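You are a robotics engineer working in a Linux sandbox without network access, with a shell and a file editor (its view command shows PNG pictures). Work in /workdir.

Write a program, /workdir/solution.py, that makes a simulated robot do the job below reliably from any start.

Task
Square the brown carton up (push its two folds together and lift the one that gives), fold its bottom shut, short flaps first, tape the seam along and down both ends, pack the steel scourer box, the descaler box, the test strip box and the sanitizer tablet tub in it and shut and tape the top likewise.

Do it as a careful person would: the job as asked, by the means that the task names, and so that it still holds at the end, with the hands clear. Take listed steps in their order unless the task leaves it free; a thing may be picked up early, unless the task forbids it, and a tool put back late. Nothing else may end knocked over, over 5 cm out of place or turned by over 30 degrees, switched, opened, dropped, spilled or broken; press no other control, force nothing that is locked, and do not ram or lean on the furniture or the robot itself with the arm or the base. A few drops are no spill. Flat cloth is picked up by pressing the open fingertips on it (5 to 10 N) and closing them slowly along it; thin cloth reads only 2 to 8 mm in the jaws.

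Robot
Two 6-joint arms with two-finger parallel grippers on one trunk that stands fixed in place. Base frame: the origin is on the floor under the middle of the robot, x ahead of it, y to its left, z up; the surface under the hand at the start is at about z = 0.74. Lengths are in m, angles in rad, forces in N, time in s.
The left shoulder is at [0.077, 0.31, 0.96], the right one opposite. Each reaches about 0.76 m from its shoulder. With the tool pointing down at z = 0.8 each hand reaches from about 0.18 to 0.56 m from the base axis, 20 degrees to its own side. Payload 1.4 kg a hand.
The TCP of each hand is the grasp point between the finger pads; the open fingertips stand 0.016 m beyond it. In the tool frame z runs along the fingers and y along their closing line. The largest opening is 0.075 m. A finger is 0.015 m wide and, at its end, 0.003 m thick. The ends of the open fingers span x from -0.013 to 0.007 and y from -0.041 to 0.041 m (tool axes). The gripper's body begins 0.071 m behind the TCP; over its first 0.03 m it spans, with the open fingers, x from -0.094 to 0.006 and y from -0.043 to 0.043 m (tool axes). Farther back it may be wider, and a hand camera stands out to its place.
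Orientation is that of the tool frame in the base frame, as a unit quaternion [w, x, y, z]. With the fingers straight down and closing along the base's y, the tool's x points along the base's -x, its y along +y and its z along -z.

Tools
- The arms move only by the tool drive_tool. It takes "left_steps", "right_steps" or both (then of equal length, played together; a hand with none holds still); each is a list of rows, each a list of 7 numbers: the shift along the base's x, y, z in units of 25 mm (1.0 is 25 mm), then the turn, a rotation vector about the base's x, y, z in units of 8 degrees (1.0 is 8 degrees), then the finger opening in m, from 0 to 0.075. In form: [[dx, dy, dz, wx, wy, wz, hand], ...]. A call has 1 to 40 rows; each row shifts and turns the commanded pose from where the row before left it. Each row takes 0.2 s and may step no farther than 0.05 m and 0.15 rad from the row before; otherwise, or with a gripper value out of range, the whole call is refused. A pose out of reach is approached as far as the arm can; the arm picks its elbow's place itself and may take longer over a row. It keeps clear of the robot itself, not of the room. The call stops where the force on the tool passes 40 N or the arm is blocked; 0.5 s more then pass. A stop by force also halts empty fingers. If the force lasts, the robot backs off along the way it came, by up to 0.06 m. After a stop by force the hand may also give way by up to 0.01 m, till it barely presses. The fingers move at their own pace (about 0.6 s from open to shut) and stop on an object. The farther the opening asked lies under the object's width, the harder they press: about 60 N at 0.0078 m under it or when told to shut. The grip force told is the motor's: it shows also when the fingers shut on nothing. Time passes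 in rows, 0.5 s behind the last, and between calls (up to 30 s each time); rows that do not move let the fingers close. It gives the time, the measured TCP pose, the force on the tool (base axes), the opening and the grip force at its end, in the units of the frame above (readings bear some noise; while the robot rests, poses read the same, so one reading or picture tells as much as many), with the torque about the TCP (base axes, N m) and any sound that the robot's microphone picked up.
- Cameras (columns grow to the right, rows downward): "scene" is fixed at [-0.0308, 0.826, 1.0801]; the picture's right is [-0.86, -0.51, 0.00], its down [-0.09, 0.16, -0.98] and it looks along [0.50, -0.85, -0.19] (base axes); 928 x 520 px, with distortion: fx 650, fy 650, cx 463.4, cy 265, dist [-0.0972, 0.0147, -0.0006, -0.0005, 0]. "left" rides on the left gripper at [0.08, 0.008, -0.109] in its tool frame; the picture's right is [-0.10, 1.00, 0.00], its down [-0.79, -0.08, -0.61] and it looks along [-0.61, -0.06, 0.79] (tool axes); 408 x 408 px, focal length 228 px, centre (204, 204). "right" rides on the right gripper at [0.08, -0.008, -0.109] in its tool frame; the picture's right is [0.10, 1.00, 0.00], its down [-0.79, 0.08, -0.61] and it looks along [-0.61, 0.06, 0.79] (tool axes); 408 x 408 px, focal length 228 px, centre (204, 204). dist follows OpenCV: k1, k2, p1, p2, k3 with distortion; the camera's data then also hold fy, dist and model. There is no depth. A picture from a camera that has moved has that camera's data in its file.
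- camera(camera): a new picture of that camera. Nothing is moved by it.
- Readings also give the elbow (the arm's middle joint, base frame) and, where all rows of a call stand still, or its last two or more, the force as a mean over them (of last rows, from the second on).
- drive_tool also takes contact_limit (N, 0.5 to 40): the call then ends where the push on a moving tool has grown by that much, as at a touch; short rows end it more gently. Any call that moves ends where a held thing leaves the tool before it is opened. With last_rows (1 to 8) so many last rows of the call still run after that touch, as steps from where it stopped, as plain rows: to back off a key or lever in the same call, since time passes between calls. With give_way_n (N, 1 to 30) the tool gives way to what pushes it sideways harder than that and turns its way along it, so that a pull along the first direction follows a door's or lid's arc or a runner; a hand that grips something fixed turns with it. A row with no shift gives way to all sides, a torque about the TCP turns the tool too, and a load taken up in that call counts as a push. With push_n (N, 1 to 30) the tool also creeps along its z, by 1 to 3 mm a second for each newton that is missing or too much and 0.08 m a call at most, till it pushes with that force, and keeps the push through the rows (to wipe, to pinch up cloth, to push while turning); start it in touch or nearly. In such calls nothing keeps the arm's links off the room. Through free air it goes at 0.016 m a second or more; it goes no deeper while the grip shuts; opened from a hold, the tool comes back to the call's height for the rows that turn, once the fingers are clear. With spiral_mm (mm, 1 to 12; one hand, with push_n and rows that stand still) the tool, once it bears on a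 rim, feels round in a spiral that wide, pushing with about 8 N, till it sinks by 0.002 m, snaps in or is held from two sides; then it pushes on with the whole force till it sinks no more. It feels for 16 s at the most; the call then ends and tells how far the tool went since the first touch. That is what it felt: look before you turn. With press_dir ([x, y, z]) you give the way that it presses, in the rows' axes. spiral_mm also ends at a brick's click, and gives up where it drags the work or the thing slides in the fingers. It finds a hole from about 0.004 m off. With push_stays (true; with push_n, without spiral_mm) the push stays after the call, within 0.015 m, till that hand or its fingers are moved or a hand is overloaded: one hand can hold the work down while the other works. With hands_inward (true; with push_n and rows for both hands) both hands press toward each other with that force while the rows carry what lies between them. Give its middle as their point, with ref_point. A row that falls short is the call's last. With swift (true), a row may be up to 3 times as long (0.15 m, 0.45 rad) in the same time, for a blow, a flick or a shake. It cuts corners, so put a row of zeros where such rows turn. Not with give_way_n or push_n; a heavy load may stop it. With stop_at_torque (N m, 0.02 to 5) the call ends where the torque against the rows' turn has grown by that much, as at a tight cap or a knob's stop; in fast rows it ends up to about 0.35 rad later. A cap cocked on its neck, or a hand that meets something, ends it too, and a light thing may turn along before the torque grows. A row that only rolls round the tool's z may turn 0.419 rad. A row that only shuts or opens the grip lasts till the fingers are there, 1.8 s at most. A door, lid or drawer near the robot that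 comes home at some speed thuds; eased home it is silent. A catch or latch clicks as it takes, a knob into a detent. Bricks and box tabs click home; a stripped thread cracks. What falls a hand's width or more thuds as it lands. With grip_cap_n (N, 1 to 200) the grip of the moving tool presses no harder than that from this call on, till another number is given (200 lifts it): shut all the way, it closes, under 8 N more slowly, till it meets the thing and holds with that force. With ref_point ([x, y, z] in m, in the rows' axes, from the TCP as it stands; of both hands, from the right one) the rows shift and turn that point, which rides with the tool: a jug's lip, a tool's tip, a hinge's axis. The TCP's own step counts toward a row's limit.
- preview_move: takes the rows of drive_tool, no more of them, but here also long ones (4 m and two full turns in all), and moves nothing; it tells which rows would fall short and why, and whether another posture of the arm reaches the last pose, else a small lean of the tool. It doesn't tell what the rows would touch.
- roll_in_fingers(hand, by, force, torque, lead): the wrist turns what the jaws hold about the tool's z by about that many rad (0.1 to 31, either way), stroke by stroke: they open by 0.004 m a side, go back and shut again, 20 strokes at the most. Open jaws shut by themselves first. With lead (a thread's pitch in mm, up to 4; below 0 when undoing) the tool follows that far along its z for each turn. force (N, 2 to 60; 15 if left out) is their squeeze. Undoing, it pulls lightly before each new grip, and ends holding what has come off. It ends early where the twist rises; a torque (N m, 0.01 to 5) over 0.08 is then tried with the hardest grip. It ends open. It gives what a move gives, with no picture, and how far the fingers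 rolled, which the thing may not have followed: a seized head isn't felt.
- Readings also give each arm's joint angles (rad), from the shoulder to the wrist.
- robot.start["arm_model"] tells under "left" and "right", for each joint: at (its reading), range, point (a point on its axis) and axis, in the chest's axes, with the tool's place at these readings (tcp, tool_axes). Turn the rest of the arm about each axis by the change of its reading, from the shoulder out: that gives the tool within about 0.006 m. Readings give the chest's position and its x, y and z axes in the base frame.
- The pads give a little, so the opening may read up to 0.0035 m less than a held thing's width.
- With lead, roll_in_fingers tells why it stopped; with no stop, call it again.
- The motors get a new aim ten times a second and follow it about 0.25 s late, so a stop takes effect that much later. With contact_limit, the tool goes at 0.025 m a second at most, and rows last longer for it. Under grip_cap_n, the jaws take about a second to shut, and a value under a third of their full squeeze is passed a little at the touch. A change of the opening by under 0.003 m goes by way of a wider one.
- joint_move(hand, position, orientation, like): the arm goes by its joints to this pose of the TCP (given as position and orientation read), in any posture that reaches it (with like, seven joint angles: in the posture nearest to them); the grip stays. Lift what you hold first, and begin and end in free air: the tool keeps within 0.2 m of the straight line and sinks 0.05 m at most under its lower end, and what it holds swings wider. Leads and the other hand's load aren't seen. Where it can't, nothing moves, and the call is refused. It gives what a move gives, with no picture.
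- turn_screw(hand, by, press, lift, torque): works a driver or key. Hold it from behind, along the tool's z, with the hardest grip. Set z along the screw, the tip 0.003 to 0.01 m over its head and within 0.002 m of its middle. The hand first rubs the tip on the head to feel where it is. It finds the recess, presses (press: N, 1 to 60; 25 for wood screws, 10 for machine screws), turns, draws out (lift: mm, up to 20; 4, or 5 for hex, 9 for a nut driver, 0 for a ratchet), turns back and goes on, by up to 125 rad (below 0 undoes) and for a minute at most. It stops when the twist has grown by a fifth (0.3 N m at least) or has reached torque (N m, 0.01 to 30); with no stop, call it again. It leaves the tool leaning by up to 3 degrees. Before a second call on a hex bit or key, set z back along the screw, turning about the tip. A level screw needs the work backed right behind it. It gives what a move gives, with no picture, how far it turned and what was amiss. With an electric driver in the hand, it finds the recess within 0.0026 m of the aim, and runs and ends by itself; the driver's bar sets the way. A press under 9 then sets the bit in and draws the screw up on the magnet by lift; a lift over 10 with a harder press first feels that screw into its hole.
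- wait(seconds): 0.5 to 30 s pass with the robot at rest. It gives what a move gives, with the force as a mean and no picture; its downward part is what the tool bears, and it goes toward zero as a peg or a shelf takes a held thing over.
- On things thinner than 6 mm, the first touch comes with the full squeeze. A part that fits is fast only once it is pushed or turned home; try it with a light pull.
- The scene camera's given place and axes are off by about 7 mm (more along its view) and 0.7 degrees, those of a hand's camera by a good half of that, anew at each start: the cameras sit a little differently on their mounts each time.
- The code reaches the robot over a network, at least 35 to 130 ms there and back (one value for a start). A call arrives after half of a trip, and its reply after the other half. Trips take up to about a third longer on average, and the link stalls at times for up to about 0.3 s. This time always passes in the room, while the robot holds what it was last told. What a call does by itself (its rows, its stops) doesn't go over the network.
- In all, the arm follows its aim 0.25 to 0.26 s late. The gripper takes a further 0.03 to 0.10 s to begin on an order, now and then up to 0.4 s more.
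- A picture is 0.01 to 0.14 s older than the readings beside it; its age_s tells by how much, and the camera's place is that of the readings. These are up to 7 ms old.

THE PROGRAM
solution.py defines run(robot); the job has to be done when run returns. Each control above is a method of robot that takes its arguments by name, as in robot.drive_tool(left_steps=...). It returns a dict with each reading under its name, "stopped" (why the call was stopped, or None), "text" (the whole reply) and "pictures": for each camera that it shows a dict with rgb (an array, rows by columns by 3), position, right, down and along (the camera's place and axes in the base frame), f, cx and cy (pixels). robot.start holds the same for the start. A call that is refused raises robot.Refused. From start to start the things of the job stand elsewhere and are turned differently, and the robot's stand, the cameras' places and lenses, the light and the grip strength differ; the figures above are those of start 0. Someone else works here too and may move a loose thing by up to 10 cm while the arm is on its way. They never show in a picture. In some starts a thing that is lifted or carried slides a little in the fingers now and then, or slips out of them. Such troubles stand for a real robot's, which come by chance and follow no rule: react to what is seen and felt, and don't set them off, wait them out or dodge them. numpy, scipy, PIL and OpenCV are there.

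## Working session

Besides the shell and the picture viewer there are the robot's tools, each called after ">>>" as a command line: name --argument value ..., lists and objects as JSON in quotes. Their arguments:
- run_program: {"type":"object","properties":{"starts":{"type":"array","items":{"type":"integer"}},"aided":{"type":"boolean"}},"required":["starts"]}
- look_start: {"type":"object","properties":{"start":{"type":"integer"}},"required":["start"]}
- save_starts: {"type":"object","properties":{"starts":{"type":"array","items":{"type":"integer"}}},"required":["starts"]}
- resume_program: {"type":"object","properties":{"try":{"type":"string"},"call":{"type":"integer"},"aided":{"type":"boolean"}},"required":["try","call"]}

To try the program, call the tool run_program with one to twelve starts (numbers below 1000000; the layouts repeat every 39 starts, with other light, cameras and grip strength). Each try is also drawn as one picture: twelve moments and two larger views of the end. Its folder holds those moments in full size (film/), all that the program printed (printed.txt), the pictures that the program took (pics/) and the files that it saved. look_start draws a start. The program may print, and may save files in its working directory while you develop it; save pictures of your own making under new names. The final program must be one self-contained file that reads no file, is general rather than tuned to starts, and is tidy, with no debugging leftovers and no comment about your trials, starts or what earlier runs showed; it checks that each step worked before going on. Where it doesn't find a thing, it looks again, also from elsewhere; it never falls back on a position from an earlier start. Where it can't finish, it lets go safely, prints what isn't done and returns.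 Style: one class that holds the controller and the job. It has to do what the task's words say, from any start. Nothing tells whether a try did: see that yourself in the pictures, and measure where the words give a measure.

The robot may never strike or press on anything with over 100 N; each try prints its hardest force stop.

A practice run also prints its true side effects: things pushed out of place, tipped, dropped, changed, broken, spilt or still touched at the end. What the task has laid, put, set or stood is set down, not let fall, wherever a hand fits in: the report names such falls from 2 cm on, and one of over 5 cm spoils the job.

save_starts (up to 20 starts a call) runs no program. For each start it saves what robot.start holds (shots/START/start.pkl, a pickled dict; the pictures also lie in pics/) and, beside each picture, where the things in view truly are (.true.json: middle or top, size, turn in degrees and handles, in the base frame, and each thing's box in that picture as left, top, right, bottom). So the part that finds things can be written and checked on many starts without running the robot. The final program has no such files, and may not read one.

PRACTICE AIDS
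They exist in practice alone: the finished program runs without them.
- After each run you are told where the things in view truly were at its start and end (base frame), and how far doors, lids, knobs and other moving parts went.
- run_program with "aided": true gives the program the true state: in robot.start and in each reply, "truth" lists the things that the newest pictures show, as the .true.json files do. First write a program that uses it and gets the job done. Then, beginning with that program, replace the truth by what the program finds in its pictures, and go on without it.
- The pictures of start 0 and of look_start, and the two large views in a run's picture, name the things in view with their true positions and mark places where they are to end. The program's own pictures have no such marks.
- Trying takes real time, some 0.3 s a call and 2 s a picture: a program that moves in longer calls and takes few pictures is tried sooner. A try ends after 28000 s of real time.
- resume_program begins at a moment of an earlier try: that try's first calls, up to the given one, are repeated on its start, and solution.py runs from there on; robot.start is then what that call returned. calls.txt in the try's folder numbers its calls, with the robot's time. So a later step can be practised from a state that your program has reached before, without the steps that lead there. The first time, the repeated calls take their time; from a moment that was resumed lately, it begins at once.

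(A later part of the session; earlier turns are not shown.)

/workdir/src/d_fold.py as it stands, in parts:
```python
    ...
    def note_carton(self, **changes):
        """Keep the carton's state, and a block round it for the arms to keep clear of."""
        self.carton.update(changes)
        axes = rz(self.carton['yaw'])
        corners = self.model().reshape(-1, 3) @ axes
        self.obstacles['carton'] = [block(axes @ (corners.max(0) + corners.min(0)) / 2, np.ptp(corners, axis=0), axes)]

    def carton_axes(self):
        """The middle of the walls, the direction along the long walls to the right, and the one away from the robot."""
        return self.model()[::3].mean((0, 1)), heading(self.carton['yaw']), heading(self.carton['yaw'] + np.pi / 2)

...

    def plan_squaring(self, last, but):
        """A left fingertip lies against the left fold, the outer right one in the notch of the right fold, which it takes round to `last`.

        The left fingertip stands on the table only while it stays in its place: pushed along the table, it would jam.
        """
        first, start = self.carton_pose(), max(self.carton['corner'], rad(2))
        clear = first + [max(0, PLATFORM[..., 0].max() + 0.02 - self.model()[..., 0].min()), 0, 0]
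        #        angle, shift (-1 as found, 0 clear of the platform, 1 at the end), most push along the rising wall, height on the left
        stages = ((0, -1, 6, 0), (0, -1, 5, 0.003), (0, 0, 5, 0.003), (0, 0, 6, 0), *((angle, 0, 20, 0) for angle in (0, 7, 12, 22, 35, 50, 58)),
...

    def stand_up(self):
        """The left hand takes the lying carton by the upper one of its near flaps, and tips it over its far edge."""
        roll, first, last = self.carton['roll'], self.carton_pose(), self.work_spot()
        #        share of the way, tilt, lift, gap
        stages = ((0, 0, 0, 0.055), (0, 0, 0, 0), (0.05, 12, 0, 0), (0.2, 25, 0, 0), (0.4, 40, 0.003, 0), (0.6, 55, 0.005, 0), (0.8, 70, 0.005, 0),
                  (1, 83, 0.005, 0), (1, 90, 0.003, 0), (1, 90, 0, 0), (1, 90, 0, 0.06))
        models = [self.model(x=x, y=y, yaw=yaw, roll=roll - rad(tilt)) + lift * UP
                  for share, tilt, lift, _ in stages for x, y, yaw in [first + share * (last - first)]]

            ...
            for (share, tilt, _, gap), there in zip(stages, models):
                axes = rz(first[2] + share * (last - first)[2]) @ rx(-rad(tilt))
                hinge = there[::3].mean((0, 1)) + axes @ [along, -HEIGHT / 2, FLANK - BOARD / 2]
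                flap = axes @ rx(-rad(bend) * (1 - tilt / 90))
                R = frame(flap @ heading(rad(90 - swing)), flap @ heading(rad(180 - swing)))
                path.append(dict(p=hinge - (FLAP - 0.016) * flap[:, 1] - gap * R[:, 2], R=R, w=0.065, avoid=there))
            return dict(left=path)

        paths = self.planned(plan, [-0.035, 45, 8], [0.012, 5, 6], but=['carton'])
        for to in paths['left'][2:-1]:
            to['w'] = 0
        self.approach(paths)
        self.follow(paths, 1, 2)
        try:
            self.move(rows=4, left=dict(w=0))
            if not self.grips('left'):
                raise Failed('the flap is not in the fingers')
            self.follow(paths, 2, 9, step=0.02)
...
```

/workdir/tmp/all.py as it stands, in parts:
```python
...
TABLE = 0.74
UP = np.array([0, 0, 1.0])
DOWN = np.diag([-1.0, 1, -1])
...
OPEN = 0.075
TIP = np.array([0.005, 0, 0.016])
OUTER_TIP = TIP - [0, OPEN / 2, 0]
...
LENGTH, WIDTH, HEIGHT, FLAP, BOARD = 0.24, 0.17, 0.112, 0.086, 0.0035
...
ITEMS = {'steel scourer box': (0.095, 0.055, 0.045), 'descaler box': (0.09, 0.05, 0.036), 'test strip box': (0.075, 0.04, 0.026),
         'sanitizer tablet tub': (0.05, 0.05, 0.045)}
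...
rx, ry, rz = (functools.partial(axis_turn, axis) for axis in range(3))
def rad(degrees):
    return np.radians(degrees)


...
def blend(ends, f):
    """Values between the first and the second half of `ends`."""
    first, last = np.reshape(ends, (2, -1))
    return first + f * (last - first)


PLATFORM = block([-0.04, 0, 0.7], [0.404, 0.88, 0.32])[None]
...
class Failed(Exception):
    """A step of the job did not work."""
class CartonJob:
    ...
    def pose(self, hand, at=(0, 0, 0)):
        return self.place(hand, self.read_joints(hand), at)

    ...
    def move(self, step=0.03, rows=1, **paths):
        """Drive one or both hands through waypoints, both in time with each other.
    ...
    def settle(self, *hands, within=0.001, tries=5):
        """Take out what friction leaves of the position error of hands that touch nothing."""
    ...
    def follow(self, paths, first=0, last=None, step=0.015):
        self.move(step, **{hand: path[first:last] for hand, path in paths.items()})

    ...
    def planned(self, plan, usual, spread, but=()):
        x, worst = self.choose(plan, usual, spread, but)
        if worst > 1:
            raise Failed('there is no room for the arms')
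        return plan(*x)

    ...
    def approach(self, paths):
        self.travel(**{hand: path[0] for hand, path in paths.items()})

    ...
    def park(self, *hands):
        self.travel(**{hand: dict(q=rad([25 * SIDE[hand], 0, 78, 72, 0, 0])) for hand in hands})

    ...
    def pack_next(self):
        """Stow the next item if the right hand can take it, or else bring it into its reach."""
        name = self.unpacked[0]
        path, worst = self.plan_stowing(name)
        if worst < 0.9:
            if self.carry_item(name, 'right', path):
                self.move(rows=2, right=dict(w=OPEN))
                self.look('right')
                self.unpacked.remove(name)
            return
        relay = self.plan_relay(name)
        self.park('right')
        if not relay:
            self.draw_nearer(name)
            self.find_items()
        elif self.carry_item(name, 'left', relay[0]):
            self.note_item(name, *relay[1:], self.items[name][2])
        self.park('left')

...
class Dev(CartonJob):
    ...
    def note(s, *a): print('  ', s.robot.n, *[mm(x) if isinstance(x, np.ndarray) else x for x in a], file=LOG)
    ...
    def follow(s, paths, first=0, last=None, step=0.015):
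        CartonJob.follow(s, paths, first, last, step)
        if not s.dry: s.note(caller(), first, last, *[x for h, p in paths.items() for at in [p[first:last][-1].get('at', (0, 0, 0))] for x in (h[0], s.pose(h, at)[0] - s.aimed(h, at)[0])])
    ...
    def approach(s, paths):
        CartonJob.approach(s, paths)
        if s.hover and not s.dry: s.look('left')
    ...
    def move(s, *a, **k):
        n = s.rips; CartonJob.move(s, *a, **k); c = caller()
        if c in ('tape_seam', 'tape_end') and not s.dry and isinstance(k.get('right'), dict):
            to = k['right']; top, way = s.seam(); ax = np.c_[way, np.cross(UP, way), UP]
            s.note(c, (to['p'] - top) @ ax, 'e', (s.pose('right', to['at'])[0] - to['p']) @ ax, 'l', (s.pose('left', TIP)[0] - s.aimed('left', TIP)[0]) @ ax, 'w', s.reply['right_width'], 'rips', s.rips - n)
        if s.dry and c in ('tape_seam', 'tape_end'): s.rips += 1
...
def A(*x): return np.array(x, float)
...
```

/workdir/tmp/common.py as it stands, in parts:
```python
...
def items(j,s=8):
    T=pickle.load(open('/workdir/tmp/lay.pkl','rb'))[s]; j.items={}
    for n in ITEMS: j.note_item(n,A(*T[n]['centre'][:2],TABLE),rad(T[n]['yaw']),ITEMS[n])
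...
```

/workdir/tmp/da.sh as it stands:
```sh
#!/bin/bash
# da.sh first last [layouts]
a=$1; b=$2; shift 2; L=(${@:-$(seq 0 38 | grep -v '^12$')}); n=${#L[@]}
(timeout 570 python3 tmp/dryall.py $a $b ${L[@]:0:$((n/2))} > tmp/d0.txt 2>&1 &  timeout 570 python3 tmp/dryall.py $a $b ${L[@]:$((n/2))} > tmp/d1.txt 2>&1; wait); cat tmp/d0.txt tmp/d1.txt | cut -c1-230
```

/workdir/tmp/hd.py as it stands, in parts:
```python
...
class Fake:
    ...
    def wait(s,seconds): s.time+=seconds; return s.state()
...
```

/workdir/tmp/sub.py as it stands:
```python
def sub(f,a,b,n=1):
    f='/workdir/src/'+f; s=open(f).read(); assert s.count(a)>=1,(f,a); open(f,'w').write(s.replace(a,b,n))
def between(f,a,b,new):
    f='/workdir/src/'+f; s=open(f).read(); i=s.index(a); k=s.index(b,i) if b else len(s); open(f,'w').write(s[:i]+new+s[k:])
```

```bash
cd /workdir && cat > tmp/e1.py <<'E'
exec(open('tmp/sub.py').read())
between('d_fold.py', '    def plan_squaring(self', '    def stand_up(self):', '''    def plan_squaring(self, shift, but):
        """A left fingertip stands against the left fold; the outer right one, in the notch of the right fold, takes that round.

        Before that the two move the carton ahead by `shift`. The left one is lifted for it: pushed along the table, it would jam.
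        """
        middle, u, v = self.carton_axes()
        start = max(self.carton['corner'], rad(2))
        #        angle, whether shifted, most push along the rising wall, height on the left
        stages = ((0, 0, 6, 0), (0, 0, 5, 0.004), (0, 1, 5, 0.004), (0, 1, 6, 0), *((angle, 1, 20, 0) for angle in (0, 7, 12, 22, 35, 50, 60)),
                  *((angle, 1, 7, 0) for angle in (70, 80, 92, 103, 113, 123, 131)), *((angle, 1, 2, 0) for angle in (120, 107, 95)))
        model = functools.cache(self.model)

        def plan(along, away, *lean):
            paths = dict(left=[], right=[])
            for angle, shifted, most, height in stages:
                t = max(rad(angle), start)
                fold = np.array([middle[0] + shifted * shift, middle[1], TABLE]) - (LENGTH + WIDTH * np.cos(start)) / 2 * u
                wall, way = np.cos(t) * u + np.sin(t) * UP, np.cos(t) * UP - np.sin(t) * u
                push = min(most, np.interp(t, rad([7, 12, 22, 35, 50]), [19, 17, 13, 9, 7]))
                force = (0.6 + 1.5 * min(t, 1)) * min(1, push / 7) * way - push * wall
                x, y, _ = fold + (LENGTH * u + WIDTH * wall) / 2
                there = model(x=x, y=y, corner=t)
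                leans = (*blend(lean[:6], angle > 92), *blend(lean[6:], min(t / rad(90), 1)), 20)
                R = [np.c_[v, -u, UP] @ rz(rad(swing)) @ rx(rad(over)) @ ry(-rad(tilt)) @ DOWN for swing, tilt, over in np.reshape(leans, (2, 3))]
                left = dict(p=fold + along * v + height * UP - 0.003 * u, R=R[0], w=0, at=TIP, avoid=there,
                            F=-0.9 * (force @ u) * u - 4 * (height == 0) * UP)
                right = dict(p=fold + along * v + (LENGTH - 0.004) * u + (WIDTH - 0.004) * wall + 0.004 * UP, R=R[1], w=OPEN, at=OUTER_TIP, F=force)
                if not paths['left']:
                    for hand, to, out in (('left', left, -0.006 * u), ('right', right, 0.024 * wall)):
                        paths[hand] = [dict(to, p=to['p'] + out + lift * UP, F=np.zeros(3)) for lift in (0.05, 0.003)]
                if angle > 92:
                    left.update(p=fold + away * v - 0.17 * u + 0.09 * UP, F=np.zeros(3))
                paths['left'].append(left)
                paths['right'].append(right)
            return paths

        return self.planned(plan, [0, -0.03, 0, -5 if shift else 18, -33, 0, 22, -33] + [0, 5] * 2, [0.012, 0.03, 5, 16, 3, 15, 16, 8] + [8, 12] * 2, but)

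    def seat_fingertips(self, paths, k, wall, height):
        """Push the folds lightly together as at waypoint k, and shift the paths to where they are felt; tells whether they are."""
        notch = np.r_[paths['right'][k]['p'][:2], height]
        self.move(0.005, right=dict(p=notch + 0.012 * wall, at=OUTER_TIP))
        self.settle('right', within=0.0007)
        self.move(0.004, right=dict(p=notch - 0.008 * wall, at=OUTER_TIP))
        self.move(left=dict(F=paths['left'][k]['F'] * [0.7, 0.7, 1], at=TIP), right=dict(F=-6 * wall, at=OUTER_TIP))
        found = {hand: self.pose(hand, path[k]['at'])[0] - path[k]['p'] for hand, path in paths.items()}
        self.note('found', found['left'], found['right'], 'h', A(self.notch_height, self.pose('right', OUTER_TIP)[0][2] - height))
        if (found['right'] - found['left']) @ wall < -0.013:
            return False
        for hand, path in paths.items():
            for to in path:
                to['p'] = to['p'] + found[hand]
        return True

    def square_up(self):
        """Push the folds together, lift the one that gives and bend it well past square, since the card springs back."""
        middle, u, _ = self.carton_axes()
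        start = max(self.carton['corner'], rad(2))
        wall, ajar = np.cos(start) * u + np.sin(start) * UP, start > rad(5)
        shift = max(0, PLATFORM[..., 0].max() + 0.02 - self.model()[..., 0].min())
        try:
            paths = self.plan_squaring(shift, ['carton'])
        except Failed:
            paths = self.plan_squaring(shift, ['carton', *ITEMS])
        self.approach(paths)
        self.follow(paths, 1, 2, step=0.008)
        self.move(left=dict(F=-4 * UP, at=TIP))
        self.move(0.005, right=dict(p=np.r_[paths['right'][1]['p'][:2], TABLE - 0.006], at=OUTER_TIP))
        base = self.pose('right', OUTER_TIP)[0][2] + ajar * WIDTH * (np.sin(start) - np.sin(rad(1)))
        k = 2 if shift > 0.003 else 5
        for _ in range(5):
            if self.seat_fingertips(paths, k, wall, base + self.notch_height):
                self.follow(paths, k + 1, 8, step=0.005)
                self.follow(paths, 8, 11, step=0.008)
                span = np.subtract(*[(read('right', OUTER_TIP)[0] - read('left', TIP)[0]) @ u for read in (self.pose, self.aimed)])
                self.note('span', A(span))
                if abs(span) < 0.012:
                    break
                self.follow({hand: path[9:4:-1] for hand, path in paths.items()}, step=0.01)
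                k, self.notch_height = 5, self.notch_height + (0.003 if ajar else 0.0015 * np.sign(span))
            else:
                self.notch_height -= 0.002
            self.move(0.008, left=dict(F=-4 * UP, at=TIP), right=dict(p=paths['right'][k]['p'] + 0.015 * wall, F=np.zeros(3), at=OUTER_TIP))
        else:
            raise Failed('the fold does not give')
        for first, end in ((11, 14), (14, 16), (16, 20)):
            self.follow(paths, first, end, step=0.01)
        self.reply = self.robot.wait(seconds=8)
        self.follow(paths, 20)
        self.move(0.008, right=dict(p=paths['right'][-1]['p'] + 0.015 * u + 0.035 * UP, F=np.zeros(3), at=OUTER_TIP))
        x, y, _ = middle + [shift, 0, 0] - WIDTH * np.cos(start) / 2 * u
        self.note_carton(x=x, y=y, corner=rad(90))

''')
sub('d_fold.py', '''        paths = self.planned(plan, [-0.035, 45, 8], [0.012, 5, 6], but=['carton'])
''', '''        self.park('right')
        paths = self.planned(plan, [-0.03, 42, 8], [0.02, 8, 6], but=['carton'])
''')
E
python3 tmp/e1.py; tmp/da.sh 1 4 | cut -c1-200
```

```text
0 ok spot [399, -200] -74 2s sim 92
1 ok spot [390, -200] -74 2s sim 94
2 ok spot [390, -200] -74 5s sim 92 | plan_squaring 1.2 l things [15, 28] 1.2; l platform [1, 37] 0.0
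3 ok spot [390, -200] -74 5s sim 92 | plan_squaring 1.0 l things [15, 28] 1.0; l platform [3, 37] 0.7
4 ok spot [390, -200] -74 6s sim 92 | plan_squaring 2.2 l platform [1, 37] 2.2; l things [15, 22] 1.9
5 ok spot [396, -181] -78 2s sim 90
6 ok spot [390, -200] -74 3s sim 91
7 ok spot [390, -200] -74 3s sim 92
8 ok spot [390, -200] -74 3s sim 92
9 ok spot [390, -200] -74 2s sim 90
10 ok spot [390, -200] -74 2s sim 91
11 ok spot [399, -200] -74 2s sim 91
13 ok spot [390, -200] -74 2s sim 91
14 ok spot [382, -216] -74 2s sim 98
15 ok spot [390, -200] -74 5s sim 92
16 ok spot [413, -226] -74 2s sim 91
17 ok spot [390, -200] -74 2s sim 97
18 ok spot [390, -200] -74 2s sim 91
19 ok spot [390, -200] -74 6s sim 92 | plan_squaring 0.9 l things [15, 28] 0.9; l platform [16, 37] -0.1
20 ok spot [390, -200] -74 7s sim 90
21 ok spot [390, -200] -74 7s sim 92 | plan_squaring 0.7 l things [15, 28] 0.7; l platform [16, 37] -0.3
22 ok spot [386, -200] -75 7s sim 99 | plan_squaring 1.7 l platform [2, 37] 1.7; l things [15, 28] 1.0
23 ok spot [390, -200] -74 6s sim 91 | plan_squaring 1.0 l things [15, 28] 1.0; l platform [1, 37] 0.1
24 ok spot [390, -200] -74 3s sim 97
25 ok spot [386, -195] -75 5s sim 97 | plan_squaring 0.8 l things [1, 4] 0.8; l own arm [16] 0.0
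26 ok spot [390, -200] -74 2s sim 92
27 ok spot [377, -202] -73 2s sim 92
28 ok spot [390, -200] -74 2s sim 93
29 ok spot [399, -200] -74 8s sim 90 | plan_squaring 1.1 l things [15, 28] 1.1; l joints [0, 6] 0.4
30 ok spot [390, -200] -74 2s sim 94
31 ok spot [390, -200] -74 2s sim 95
32 ok spot [390, -200] -74 2s sim 93
33 ok spot [390, -200] -74 2s sim 92
34 ok spot [381, -243] -75 6s sim 93
35 ok spot [386, -200] -75 2s sim 99
36 ok spot [390, -200] -74 6s sim 91 | plan_squaring 1.7 l things [15, 28] 1.7; l platform [0, 37] 0.9
37 ok spot [390, -200] -74 6s sim 92 | plan_squaring 0.9 l things [15, 28] 0.9; l platform [1, 37] 0.2
38 ok spot [390, -200] -74 2s sim 93
```

```bash
cd /workdir && cat > tmp/e1.py <<'E'
exec(open('tmp/sub.py').read())
sub('d_fold.py', '''        #        angle, whether shifted, most push along the rising wall, height on the left
        stages = ((0, 0, 6, 0), (0, 0, 5, 0.004), (0, 1, 5, 0.004), (0, 1, 6, 0), *((angle, 1, 20, 0) for angle in (0, 7, 12, 22, 35, 50, 60)),
                  *((angle, 1, 7, 0) for angle in (70, 80, 92, 103, 113, 123, 131)), *((angle, 1, 2, 0) for angle in (120, 107, 95)))''',
'''        #        angle, whether shifted, most push along the rising wall, height on the left
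        stages = ((0, 0, 6, 0), (0, 0, 5, 0.004), (0, 1, 5, 0.004), (0, 1, 6, 0), *((angle, 1, 20, 0) for angle in (0, 7, 12, 22, 35, 50, 60)),
                  (68, 1, 7, 0.02), *((angle, 1, 7, 0.032) for angle in (78, 92, 103, 113, 123, 131)), *((angle, 1, 2, 0) for angle in (120, 107, 95)))''')
sub('d_fold.py', "leans = (*blend(lean[:6], angle > 92), ", "leans = (*blend(lean[:6], np.interp(angle, [60, 80], [0, 1])), ")
sub('d_fold.py', '''                left = dict(p=fold + along * v + height * UP - 0.003 * u, R=R[0], w=0, at=TIP, avoid=there,
                            F=-0.9 * (force @ u) * u - 4 * (height == 0) * UP)
''', '''                left = dict(p=fold + along * v + height * UP - 0.003 * u, R=R[0], w=0, at=TIP, avoid=there,
                            F=-0.9 * (force @ u) * u - 4 * (height == 0) * UP)
                if angle > 60:
                    left['p'] += height / np.tan(t) * u
''')
sub('d_fold.py', "[0, -0.03, 0, -5 if shift else 18, -33, 0, 22, -33] + [0, 5] * 2, [0.012, 0.03, 5, 16, 3, 15, 16, 8]", "[0, -0.03, 0, -5 if shift else 18, -31, 0, 18, -40] + [0, 5] * 2, [0.012, 0.03, 5, 16, 3, 15, 16, 8]")
E
python3 tmp/e1.py; tmp/da.sh 1 4 | grep '|\|FAIL' | cut -c1-200
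```

```text
3 ok spot [390, -200] -74 6s sim 91 | plan_squaring 1.0 l things [2, 4] 1.0; l platform [2, 37] 0.5
4 ok spot [390, -200] -74 6s sim 92 | plan_squaring 1.7 l platform [1, 37] 1.7; l things [1, 6] 1.2
36 ok spot [390, -200] -74 6s sim 91 | plan_squaring 1.2 l things [12, 37] 1.2; l platform [0, 37] 0.8
```

```bash
cd /workdir && awk '/== 4/,0' runs/064_start0/log.txt | cut -c1-190 | head -26; for s in 2 11 16; do awk '/== 4/,0' runs/064_start$s/log.txt | grep -A1 "carton [TF]" | grep -v "^--" | cut -c1-170 | head -6 | tail -4; done
```

```text
== 4 folding its bottom shut
   71 plan fold_short_flaps 32 -0.659 -2.06 74.9 31.1 29.2 27.4 -53.9 9.11 79.6 -31.8 -14.4 | 0.19 0.7s 
   73 fold_short_flaps 1 8 l [-2, 6, -4] r [-1, 0, -1]
   75 fold_short_flaps 8 None l [2, -1, -3] r [3, -1, -1]
   79 carton True 215 0.59 0.3s at [401, -189] [-73, -180, 92] [3, 90, 1, 1] moved [-2, 4] 0
   79    true: err [-1, 10] [1, 3] z -1 {'left b': 102, 'left wall': 89, 'right b': 96}
   79 plan fold_long_flaps -0.0352 15.2 -32.3 16.9 37.3 -24.4 -5.15 45 -60 0.102 45.2 -29.7 -13.1 | 0.07 1.3s 
   81 fold_long_flaps 1 2 l [2, 5, -7] r [-5, -2, -6]
   93 push True 10 calls l [-5, 6, -2] [-0.0, -0.0, -4.0] r [-1, 0, 0] [0.0, 0.0, -5.3]
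   95 fold_long_flaps 10 None l [1, 1, 0] r [3, -1, -3]
   99 carton True 205 0.54 0.3s at [404, -186] [-73, -180, 92] [55, 90, 55, 80] moved [3, 2] 0
   99    true: err [-2, 10] [0, 4] z -1 {'back b': 53, 'front b': 52, 'left b': 102, 'left wall': 88, 'right b': 96}
CK 5 99 t=227
== 5 taping its bottom
   101 gun True take_gun [388, -578] 42 moved [-2, -3] err [-7, 2] 0 tilt 0
   106 hold_flaps 1 2 l [1, 1, 0]
   109 push True 3 calls l [-6, 7, -2] [0.0, 0.0, -7.7]
   112 tape_seam [-80, 0, 13] e [-9, -5, 3] l [8, 2, -3] w 0.0218 rips 1
   113 tape_seam [-35, 0, 13] e [-6, -6, 3] l [8, 2, -2] w 0.0218 rips 2
   114 tape_seam [15, 0, 13] e [-7, -4, 3] l [8, 2, -1] w 0.0218 rips 1
   116 tape_seam [-80, 0, 70] e [-7, -6, 4] l [8, 1, -1] w 0.0218 rips 0
   121 carton True 118 0.65 0.2s at [409, -186] [-72, -180, 88] [93, 90, 20, 90] moved [5, 0] 0
   121    true: err [-1, 13] [1, 0] z -1 {'back b': 90, 'front b': 90, 'left b': 102, 'left wall': 88, 'right b': 96}
   121 FAILED tape_seam the tape does not hold the flaps [('tape_seam', 1388)]
   127 carton True 128 0.63 0.2s at [409, -187] [-73, -180, 87] [30, 90, 20, 90] moved [0, -2] 0
   127    true: err [-1, 12] [0, 0] z -1 {'back b': 90, 'front b': 90, 'left b': 102, 'left wall': 88}
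   102 carton True 228 0.64 0.3s at [369, -184] [-74, -180, 89] [55, 90, 56, 90] moved [5, 3] 1
   102    true: err [4, 3] [1, 0] z -1 {'back b': 53, 'front b': 52, 'left b': 101, 'left wall': 89, 'right b': 97}
   127 carton True 133 0.73 0.2s at [371, -186] [-75, -180, 88] [93, 90, 94, 82] moved [3, -2] -1
   127    true: err [4, 4] [1, 0] z -1 {'back b': 90, 'front b': 91, 'left b': 101, 'left wall': 89, 'right b': 97}
   109 carton True 279 0.78 0.3s at [402, -188] [-74, -180, 88] [53, 90, 58, 90] moved [5, 1] -1
   109    true: err [-2, 3] [-1, 0] z -1 {'back b': 53, 'front b': 52, 'left b': 101, 'left wall': 88, 'right b': 92}
   133 carton True 183 0.85 0.2s at [405, -192] [-73, -180, 87] [30, 90, 20, 90] moved [3, -4] 1
   133    true: err [-2, 2] [0, 0] z -1 {'back b': 90, 'front b': 90, 'left b': 101, 'left wall': 88, 'right b': 92}
   101 carton True 247 0.59 0.3s at [428, -217] [-74, -180, 89] [30, 90, 55, 90] moved [7, 4] -1
   101    true: err [0, 2] [0, 1] z -1 {'back b': 52, 'front b': 52, 'left b': 98, 'left wall': 88, 'right b': 92}
   123 carton True 138 0.72 0.2s at [429, -214] [-74, -180, 88] [30, 90, 90, 90] moved [2, 2] 1
   123    true: err [1, 5] [0, 0] z -1 {'back b': 90, 'front b': 90, 'left b': 98, 'left wall': 88, 'right b': 92}
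```

```bash
cd /workdir && cat tmp/ds.py | head -50; sed -n 300,420p src/a_head.py
```

```text
exec(open('/workdir/tmp/hd.py').read())
sys.path.insert(0,'/workdir/tmp'); from vm import sheet
def load(f):
    v=pickle.load(open(f,'rb')); v.setdefault('open',True); v.setdefault('other arm',(np.zeros((1,0,3)),[],[]))
    if 'png' in v: v['rgb']=cv2.imdecode(v.pop('png'),1)
    return v
def views(run): return [load(f) for f in sorted(glob.glob(f'/workdir/runs/{run}/view_*.pkl'))]
def job(s,cls=CartonJob):
    class R: start=pickle.load(open(f'/workdir/shots/{s}/start.pkl','rb'))
    return cls(R)
def ckjob(run,k,cls=CartonJob):
    j=cls(R0); j.__dict__.update(pickle.load(open(f'/workdir/runs/{run}/ck_{k}.pkl','rb'))[1]); return j
def runviews(run,k=1):
    j=ckjob(run,k); return j,[j.placed(v) for v in views(run)]
S56=[0,5,10,13,14,22,25,29,32,37]
def truth(V):
    T={}
    for v in V: T.update(v['truth'])
    return T
ERR=pickle.load(open('/workdir/tmp/err2.pkl','rb'))
def calibrated(s,run='056',cls=CartonJob):
    j=job(s,cls); j.errors=ERR[s]; V=[j.placed(v) for v in views(f'{run}_start{s}')]; return j,V,truth(V)
def ortho(v,z,x0,x1,y0,y1,res,im=None):
    X,Y=np.meshgrid(np.arange(x1,x0,-res),np.arange(y1,y0,-res),indexing='ij'); uv=project(v,np.dstack([X,Y,0*X+z])).astype(np.float32)
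    return cv2.remap((v['rgb']*(1-v['hidden'][...,None]) if im is None else im),uv[...,0],uv[...,1],cv2.INTER_LINEAR)
def draw(v,pieces,sc=3,im=None,col=(0,255,0)):
    im=cv2.resize(v['rgb'],None,fx=sc,fy=sc,interpolation=cv2.INTER_CUBIC) if im is None else im
    for p in outline(v,pieces,step=2)[2]: cv2.circle(im,tuple(((p+.5)*sc-.5).round().astype(int).tolist()),1 if sc>1 else 0,col,-1)
    return im
def flip(im): return np.ascontiguousarray(im[::-1,::-1])
def crop(v,im,p,r=90,sc=3):
    x,y=np.clip(project(v,p),r,408-r).astype(int); return np.ascontiguousarray(im[(y-r)*sc:(y+r)*sc,(x-r)*sc:(x+r)*sc][::-1,::-1])
def fit(V,c,shape,g,lee,re=(8,4,3,2)): return fit_outline(V,c,lambda x:(shape(*x),[v['eye'] for v in V]),g,lee,re)
def untwist(s,V):
    """move the views into the true frame (takes out the common shift)"""
    t=A(*L[s]['m'][:2],rad(L[s]['yaw'])); f=fit(V[:5]+V[6:11],'card',flat_carton,t,[.01,.01,.03])[0]; R=rz(t[2]-f[2])
    for v in V: p,a=v['eye']; v['eye']=R@(p-A(*f[:2],0))+A(*t[:2],0),R@a
    return pixels, sample(view['hidden'], pixels, order=0, mode='constant', cval=1) == 0


def sample(image, pixels, **options):
    return map_coordinates(image, np.moveaxis(pixels[..., ::-1], -1, 0), **{'order': 1, 'mode': 'nearest', **options})


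def tint(view, colour):
    """How much each pixel has of one of the COLOURS: 0 for grey and other hues, 1 for the full colour."""
    if colour not in view:
        hue, saturation, strictness = COLOURS[colour]
        chroma = view['chroma'] * np.exp(-1j * rad(hue)) / saturation
        tiles = 2 * np.maximum(tint(view, 'floor') - 0.35, 0) if colour == 'card' else 0
        share = np.clip(chroma.real - strictness * np.abs(chroma.imag) - tiles, 0, 1.2)
        view[colour] = np.maximum(share, 0.8 * binary_fill_holes(share > 0.5) * (colour in ITEMS))
    return view[colour]


def outline(view, pieces, eye=None, step=5):
    """Points on the silhouette of these convex pieces, as (corner, corner, fraction), with their normals and pixels."""
    height, width = view['rgb'].shape[:2]
    covered = np.zeros((2 * height, 2 * width), np.uint8)
    points = np.concatenate(pieces)
    corners, first, places = np.clip(project(view, points, eye), -3000, 3000), 0, []
    for piece in pieces:
        hull = first + cv2.convexHull(corners[first:first + len(piece)].astype(np.float32), returnPoints=False)[:, 0]
        cv2.fillConvexPoly(covered, np.int32(np.round(corners[hull] * 32)), 1, 8, 4)
        ring = np.r_[hull, hull[0]]
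        arc = np.r_[0, np.cumsum(np.linalg.norm(np.diff(corners[ring], axis=0), axis=1))]
        at = np.interp(np.arange(step / 2, arc[-1], step), arc, np.arange(len(ring)))
        places.append(np.c_[ring[at.astype(int)], ring[at.astype(int) + 1], at % 1])
        first += len(piece)
    places = np.concatenate(places)
    edges = corners[places[:, 1].astype(int)] - corners[places[:, 0].astype(int)]
    normals = edges[:, ::-1] * [1, -1] / np.linalg.norm(edges, axis=1, keepdims=True)
    pixels = project(view, on_edges(pieces, places), eye)
    keep = ((pixels > 3) & (pixels < [width - 4, height - 4])).all(1)
    for off in (0.8, 2.5):
        keep &= sample(covered, 2 * (pixels + off * normals), order=0) == 0
    return places[keep], normals[keep], pixels[keep]


def on_edges(pieces, places):
    a, b = np.concatenate(pieces)[places[:, :2].astype(int).T]
    return a + places[:, 2:] * (b - a)


def find_edges(view, colour, pixels, normals, reach):
    """How far along each normal the colour ends, and whether it does."""
    steps = np.arange(-reach - 2, reach + 2.1, 0.5)
    line = pixels[:, None] + normals[:, None] * steps[:, None]
    value, blind = sample(tint(view, colour), line), sample(view['hidden'], line, order=0, mode='constant', cval=1)
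    drop, steps = value[:, :-6] - value[:, 6:], steps[3:-3]
    drop[(blind[:, :-6] | blind[:, 6:] > 0) | (value[:, 6:] > 0.45)] = 0
    best = np.argmax(drop * np.exp(-0.5 * (steps / reach / 1.5) ** 2), 1)
    strength = drop[np.arange(len(best)), best]
    weight = np.clip(drop - strength[:, None] / 2, 0, None) * (np.abs(steps - steps[best][:, None]) <= 2.5)
    return (weight * steps).sum(1) / (weight.sum(1) + 1e-9), (strength > 0.4) & (np.abs(steps[best]) < reach)


def contrast(views, colour, pieces, shifts, grid):
    """How well the silhouette parts this colour from others, at each of these shifts, which lie `grid` apart."""
    score = np.zeros(len(shifts))
    for view in views:
        band = max(2, round(0.6 * grid * view['f'] / np.linalg.norm(view['eye'][0] - pieces[0][0])))
        if (colour, band) not in view:
            blurred = cv2.GaussianBlur(tint(view, colour), (0, 0), band / 2)
            view[colour, band] = np.pad((np.minimum(blurred, 0.8) - 0.4) * (1 - view['hidden']), 1)
        image = view[colour, band]
        places, normals, _ = outline(view, pieces, step=2 * band)
        pixels = project(view, on_edges(pieces, places) + shifts[:, None]) + 1.5
        for off, weight in ((-2.5, 0.5), (-1, 1), (1, -1)):
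            x, y = np.clip(pixels + off * band * normals, 0, len(image) - 1).astype(int).T
            score += weight * band * image[y, x].sum(0)
    return score


def search(views, colour, shape, middle, extent, grid, yaws):
    """The best contrast that the shape has on a grid round `middle`, and its x, y and yaw there."""
    steps = np.arange(-extent, extent + 1e-6, grid)
    shifts = np.array([(x, y, 0) for x in steps for y in steps])
    scores = np.array([contrast(views, colour, shape(*middle[:2], yaw), shifts, grid) for yaw in yaws])
    k, i = np.unravel_index(scores.argmax(), scores.shape)
    return scores.max(), np.r_[middle[:2] + shifts[i, :2], yaws[k]]


def fit_outline(views, colour, scene, guess, leeway, reaches):
    """Fit the parameters from which `scene` makes pieces and camera poses, so that the silhouettes lie on the colour's edges.

    Gives the parameters, their covariance, and how many of the silhouettes' points are in view and how many of them on an edge.
    """
    x, spread = np.asarray(guess, float), np.diag(np.square(leeway))
    for reach in reaches:
        pieces, eyes = scene(x)
        marks, in_view = [], 0
        for view, eye in zip(views, eyes):
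            places, normals, pixels = outline(view, pieces, eye, 4)
            offsets, found = find_edges(view, colour, pixels, normals, reach)
            marks.append((places[found], normals[found], (pixels + normals * offsets[:, None])[found]))
            in_view += np.sum(sample(view['hidden'], pixels, order=0) == 0)

        def misfit(x):
            pieces, eyes = scene(x)
            return np.concatenate([((project(view, on_edges(pieces, places), eye) - seen) * normals).sum(1)
                                   for view, eye, (places, normals, seen) in zip(views, eyes, marks)] + [(x - guess) / leeway])

        def loss(squares):
            scale = np.r_[np.full(len(squares) - len(x), max(0.7, reach / 4) ** 2), np.full(len(x), 1e6)]
            return np.array([scale * np.log1p(squares / scale), 1 / (1 + squares / scale), 0 * squares])

        fit = least_squares(misfit, x, x_scale=leeway, loss=loss, max_nfev=6)
        x, spread = fit.x, np.linalg.inv(fit.jac.T @ fit.jac)
    return x, spread, in_view, np.sum(np.abs(fit.fun[:-len(x)]) < 1.5)


def fit_shape(views, colour, shape, guess, leeway, reaches=(8, 4, 3)):
    """The shape's parameters that fit these views, how many points of its silhouette lie on an edge, and their share of those in view."""
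    x, _, in_view, matched = fit_outline(views, colour, lambda x: (shape(*x), [view['eye'] for view in views]), guess, leeway, reaches)
    return x, matched, matched / max(in_view, 1)
```

```bash
cd /workdir; wc -l src/*.py
```

```text
  446 src/a_head.py
  181 src/b_ctl.py
   95 src/b_plan.py
  241 src/c_see.py
  285 src/d_fold.py
  156 src/e_tape.py
  138 src/f_pack.py
   89 src/g_job.py
  134 src/z_dev.py
 1765 total
```

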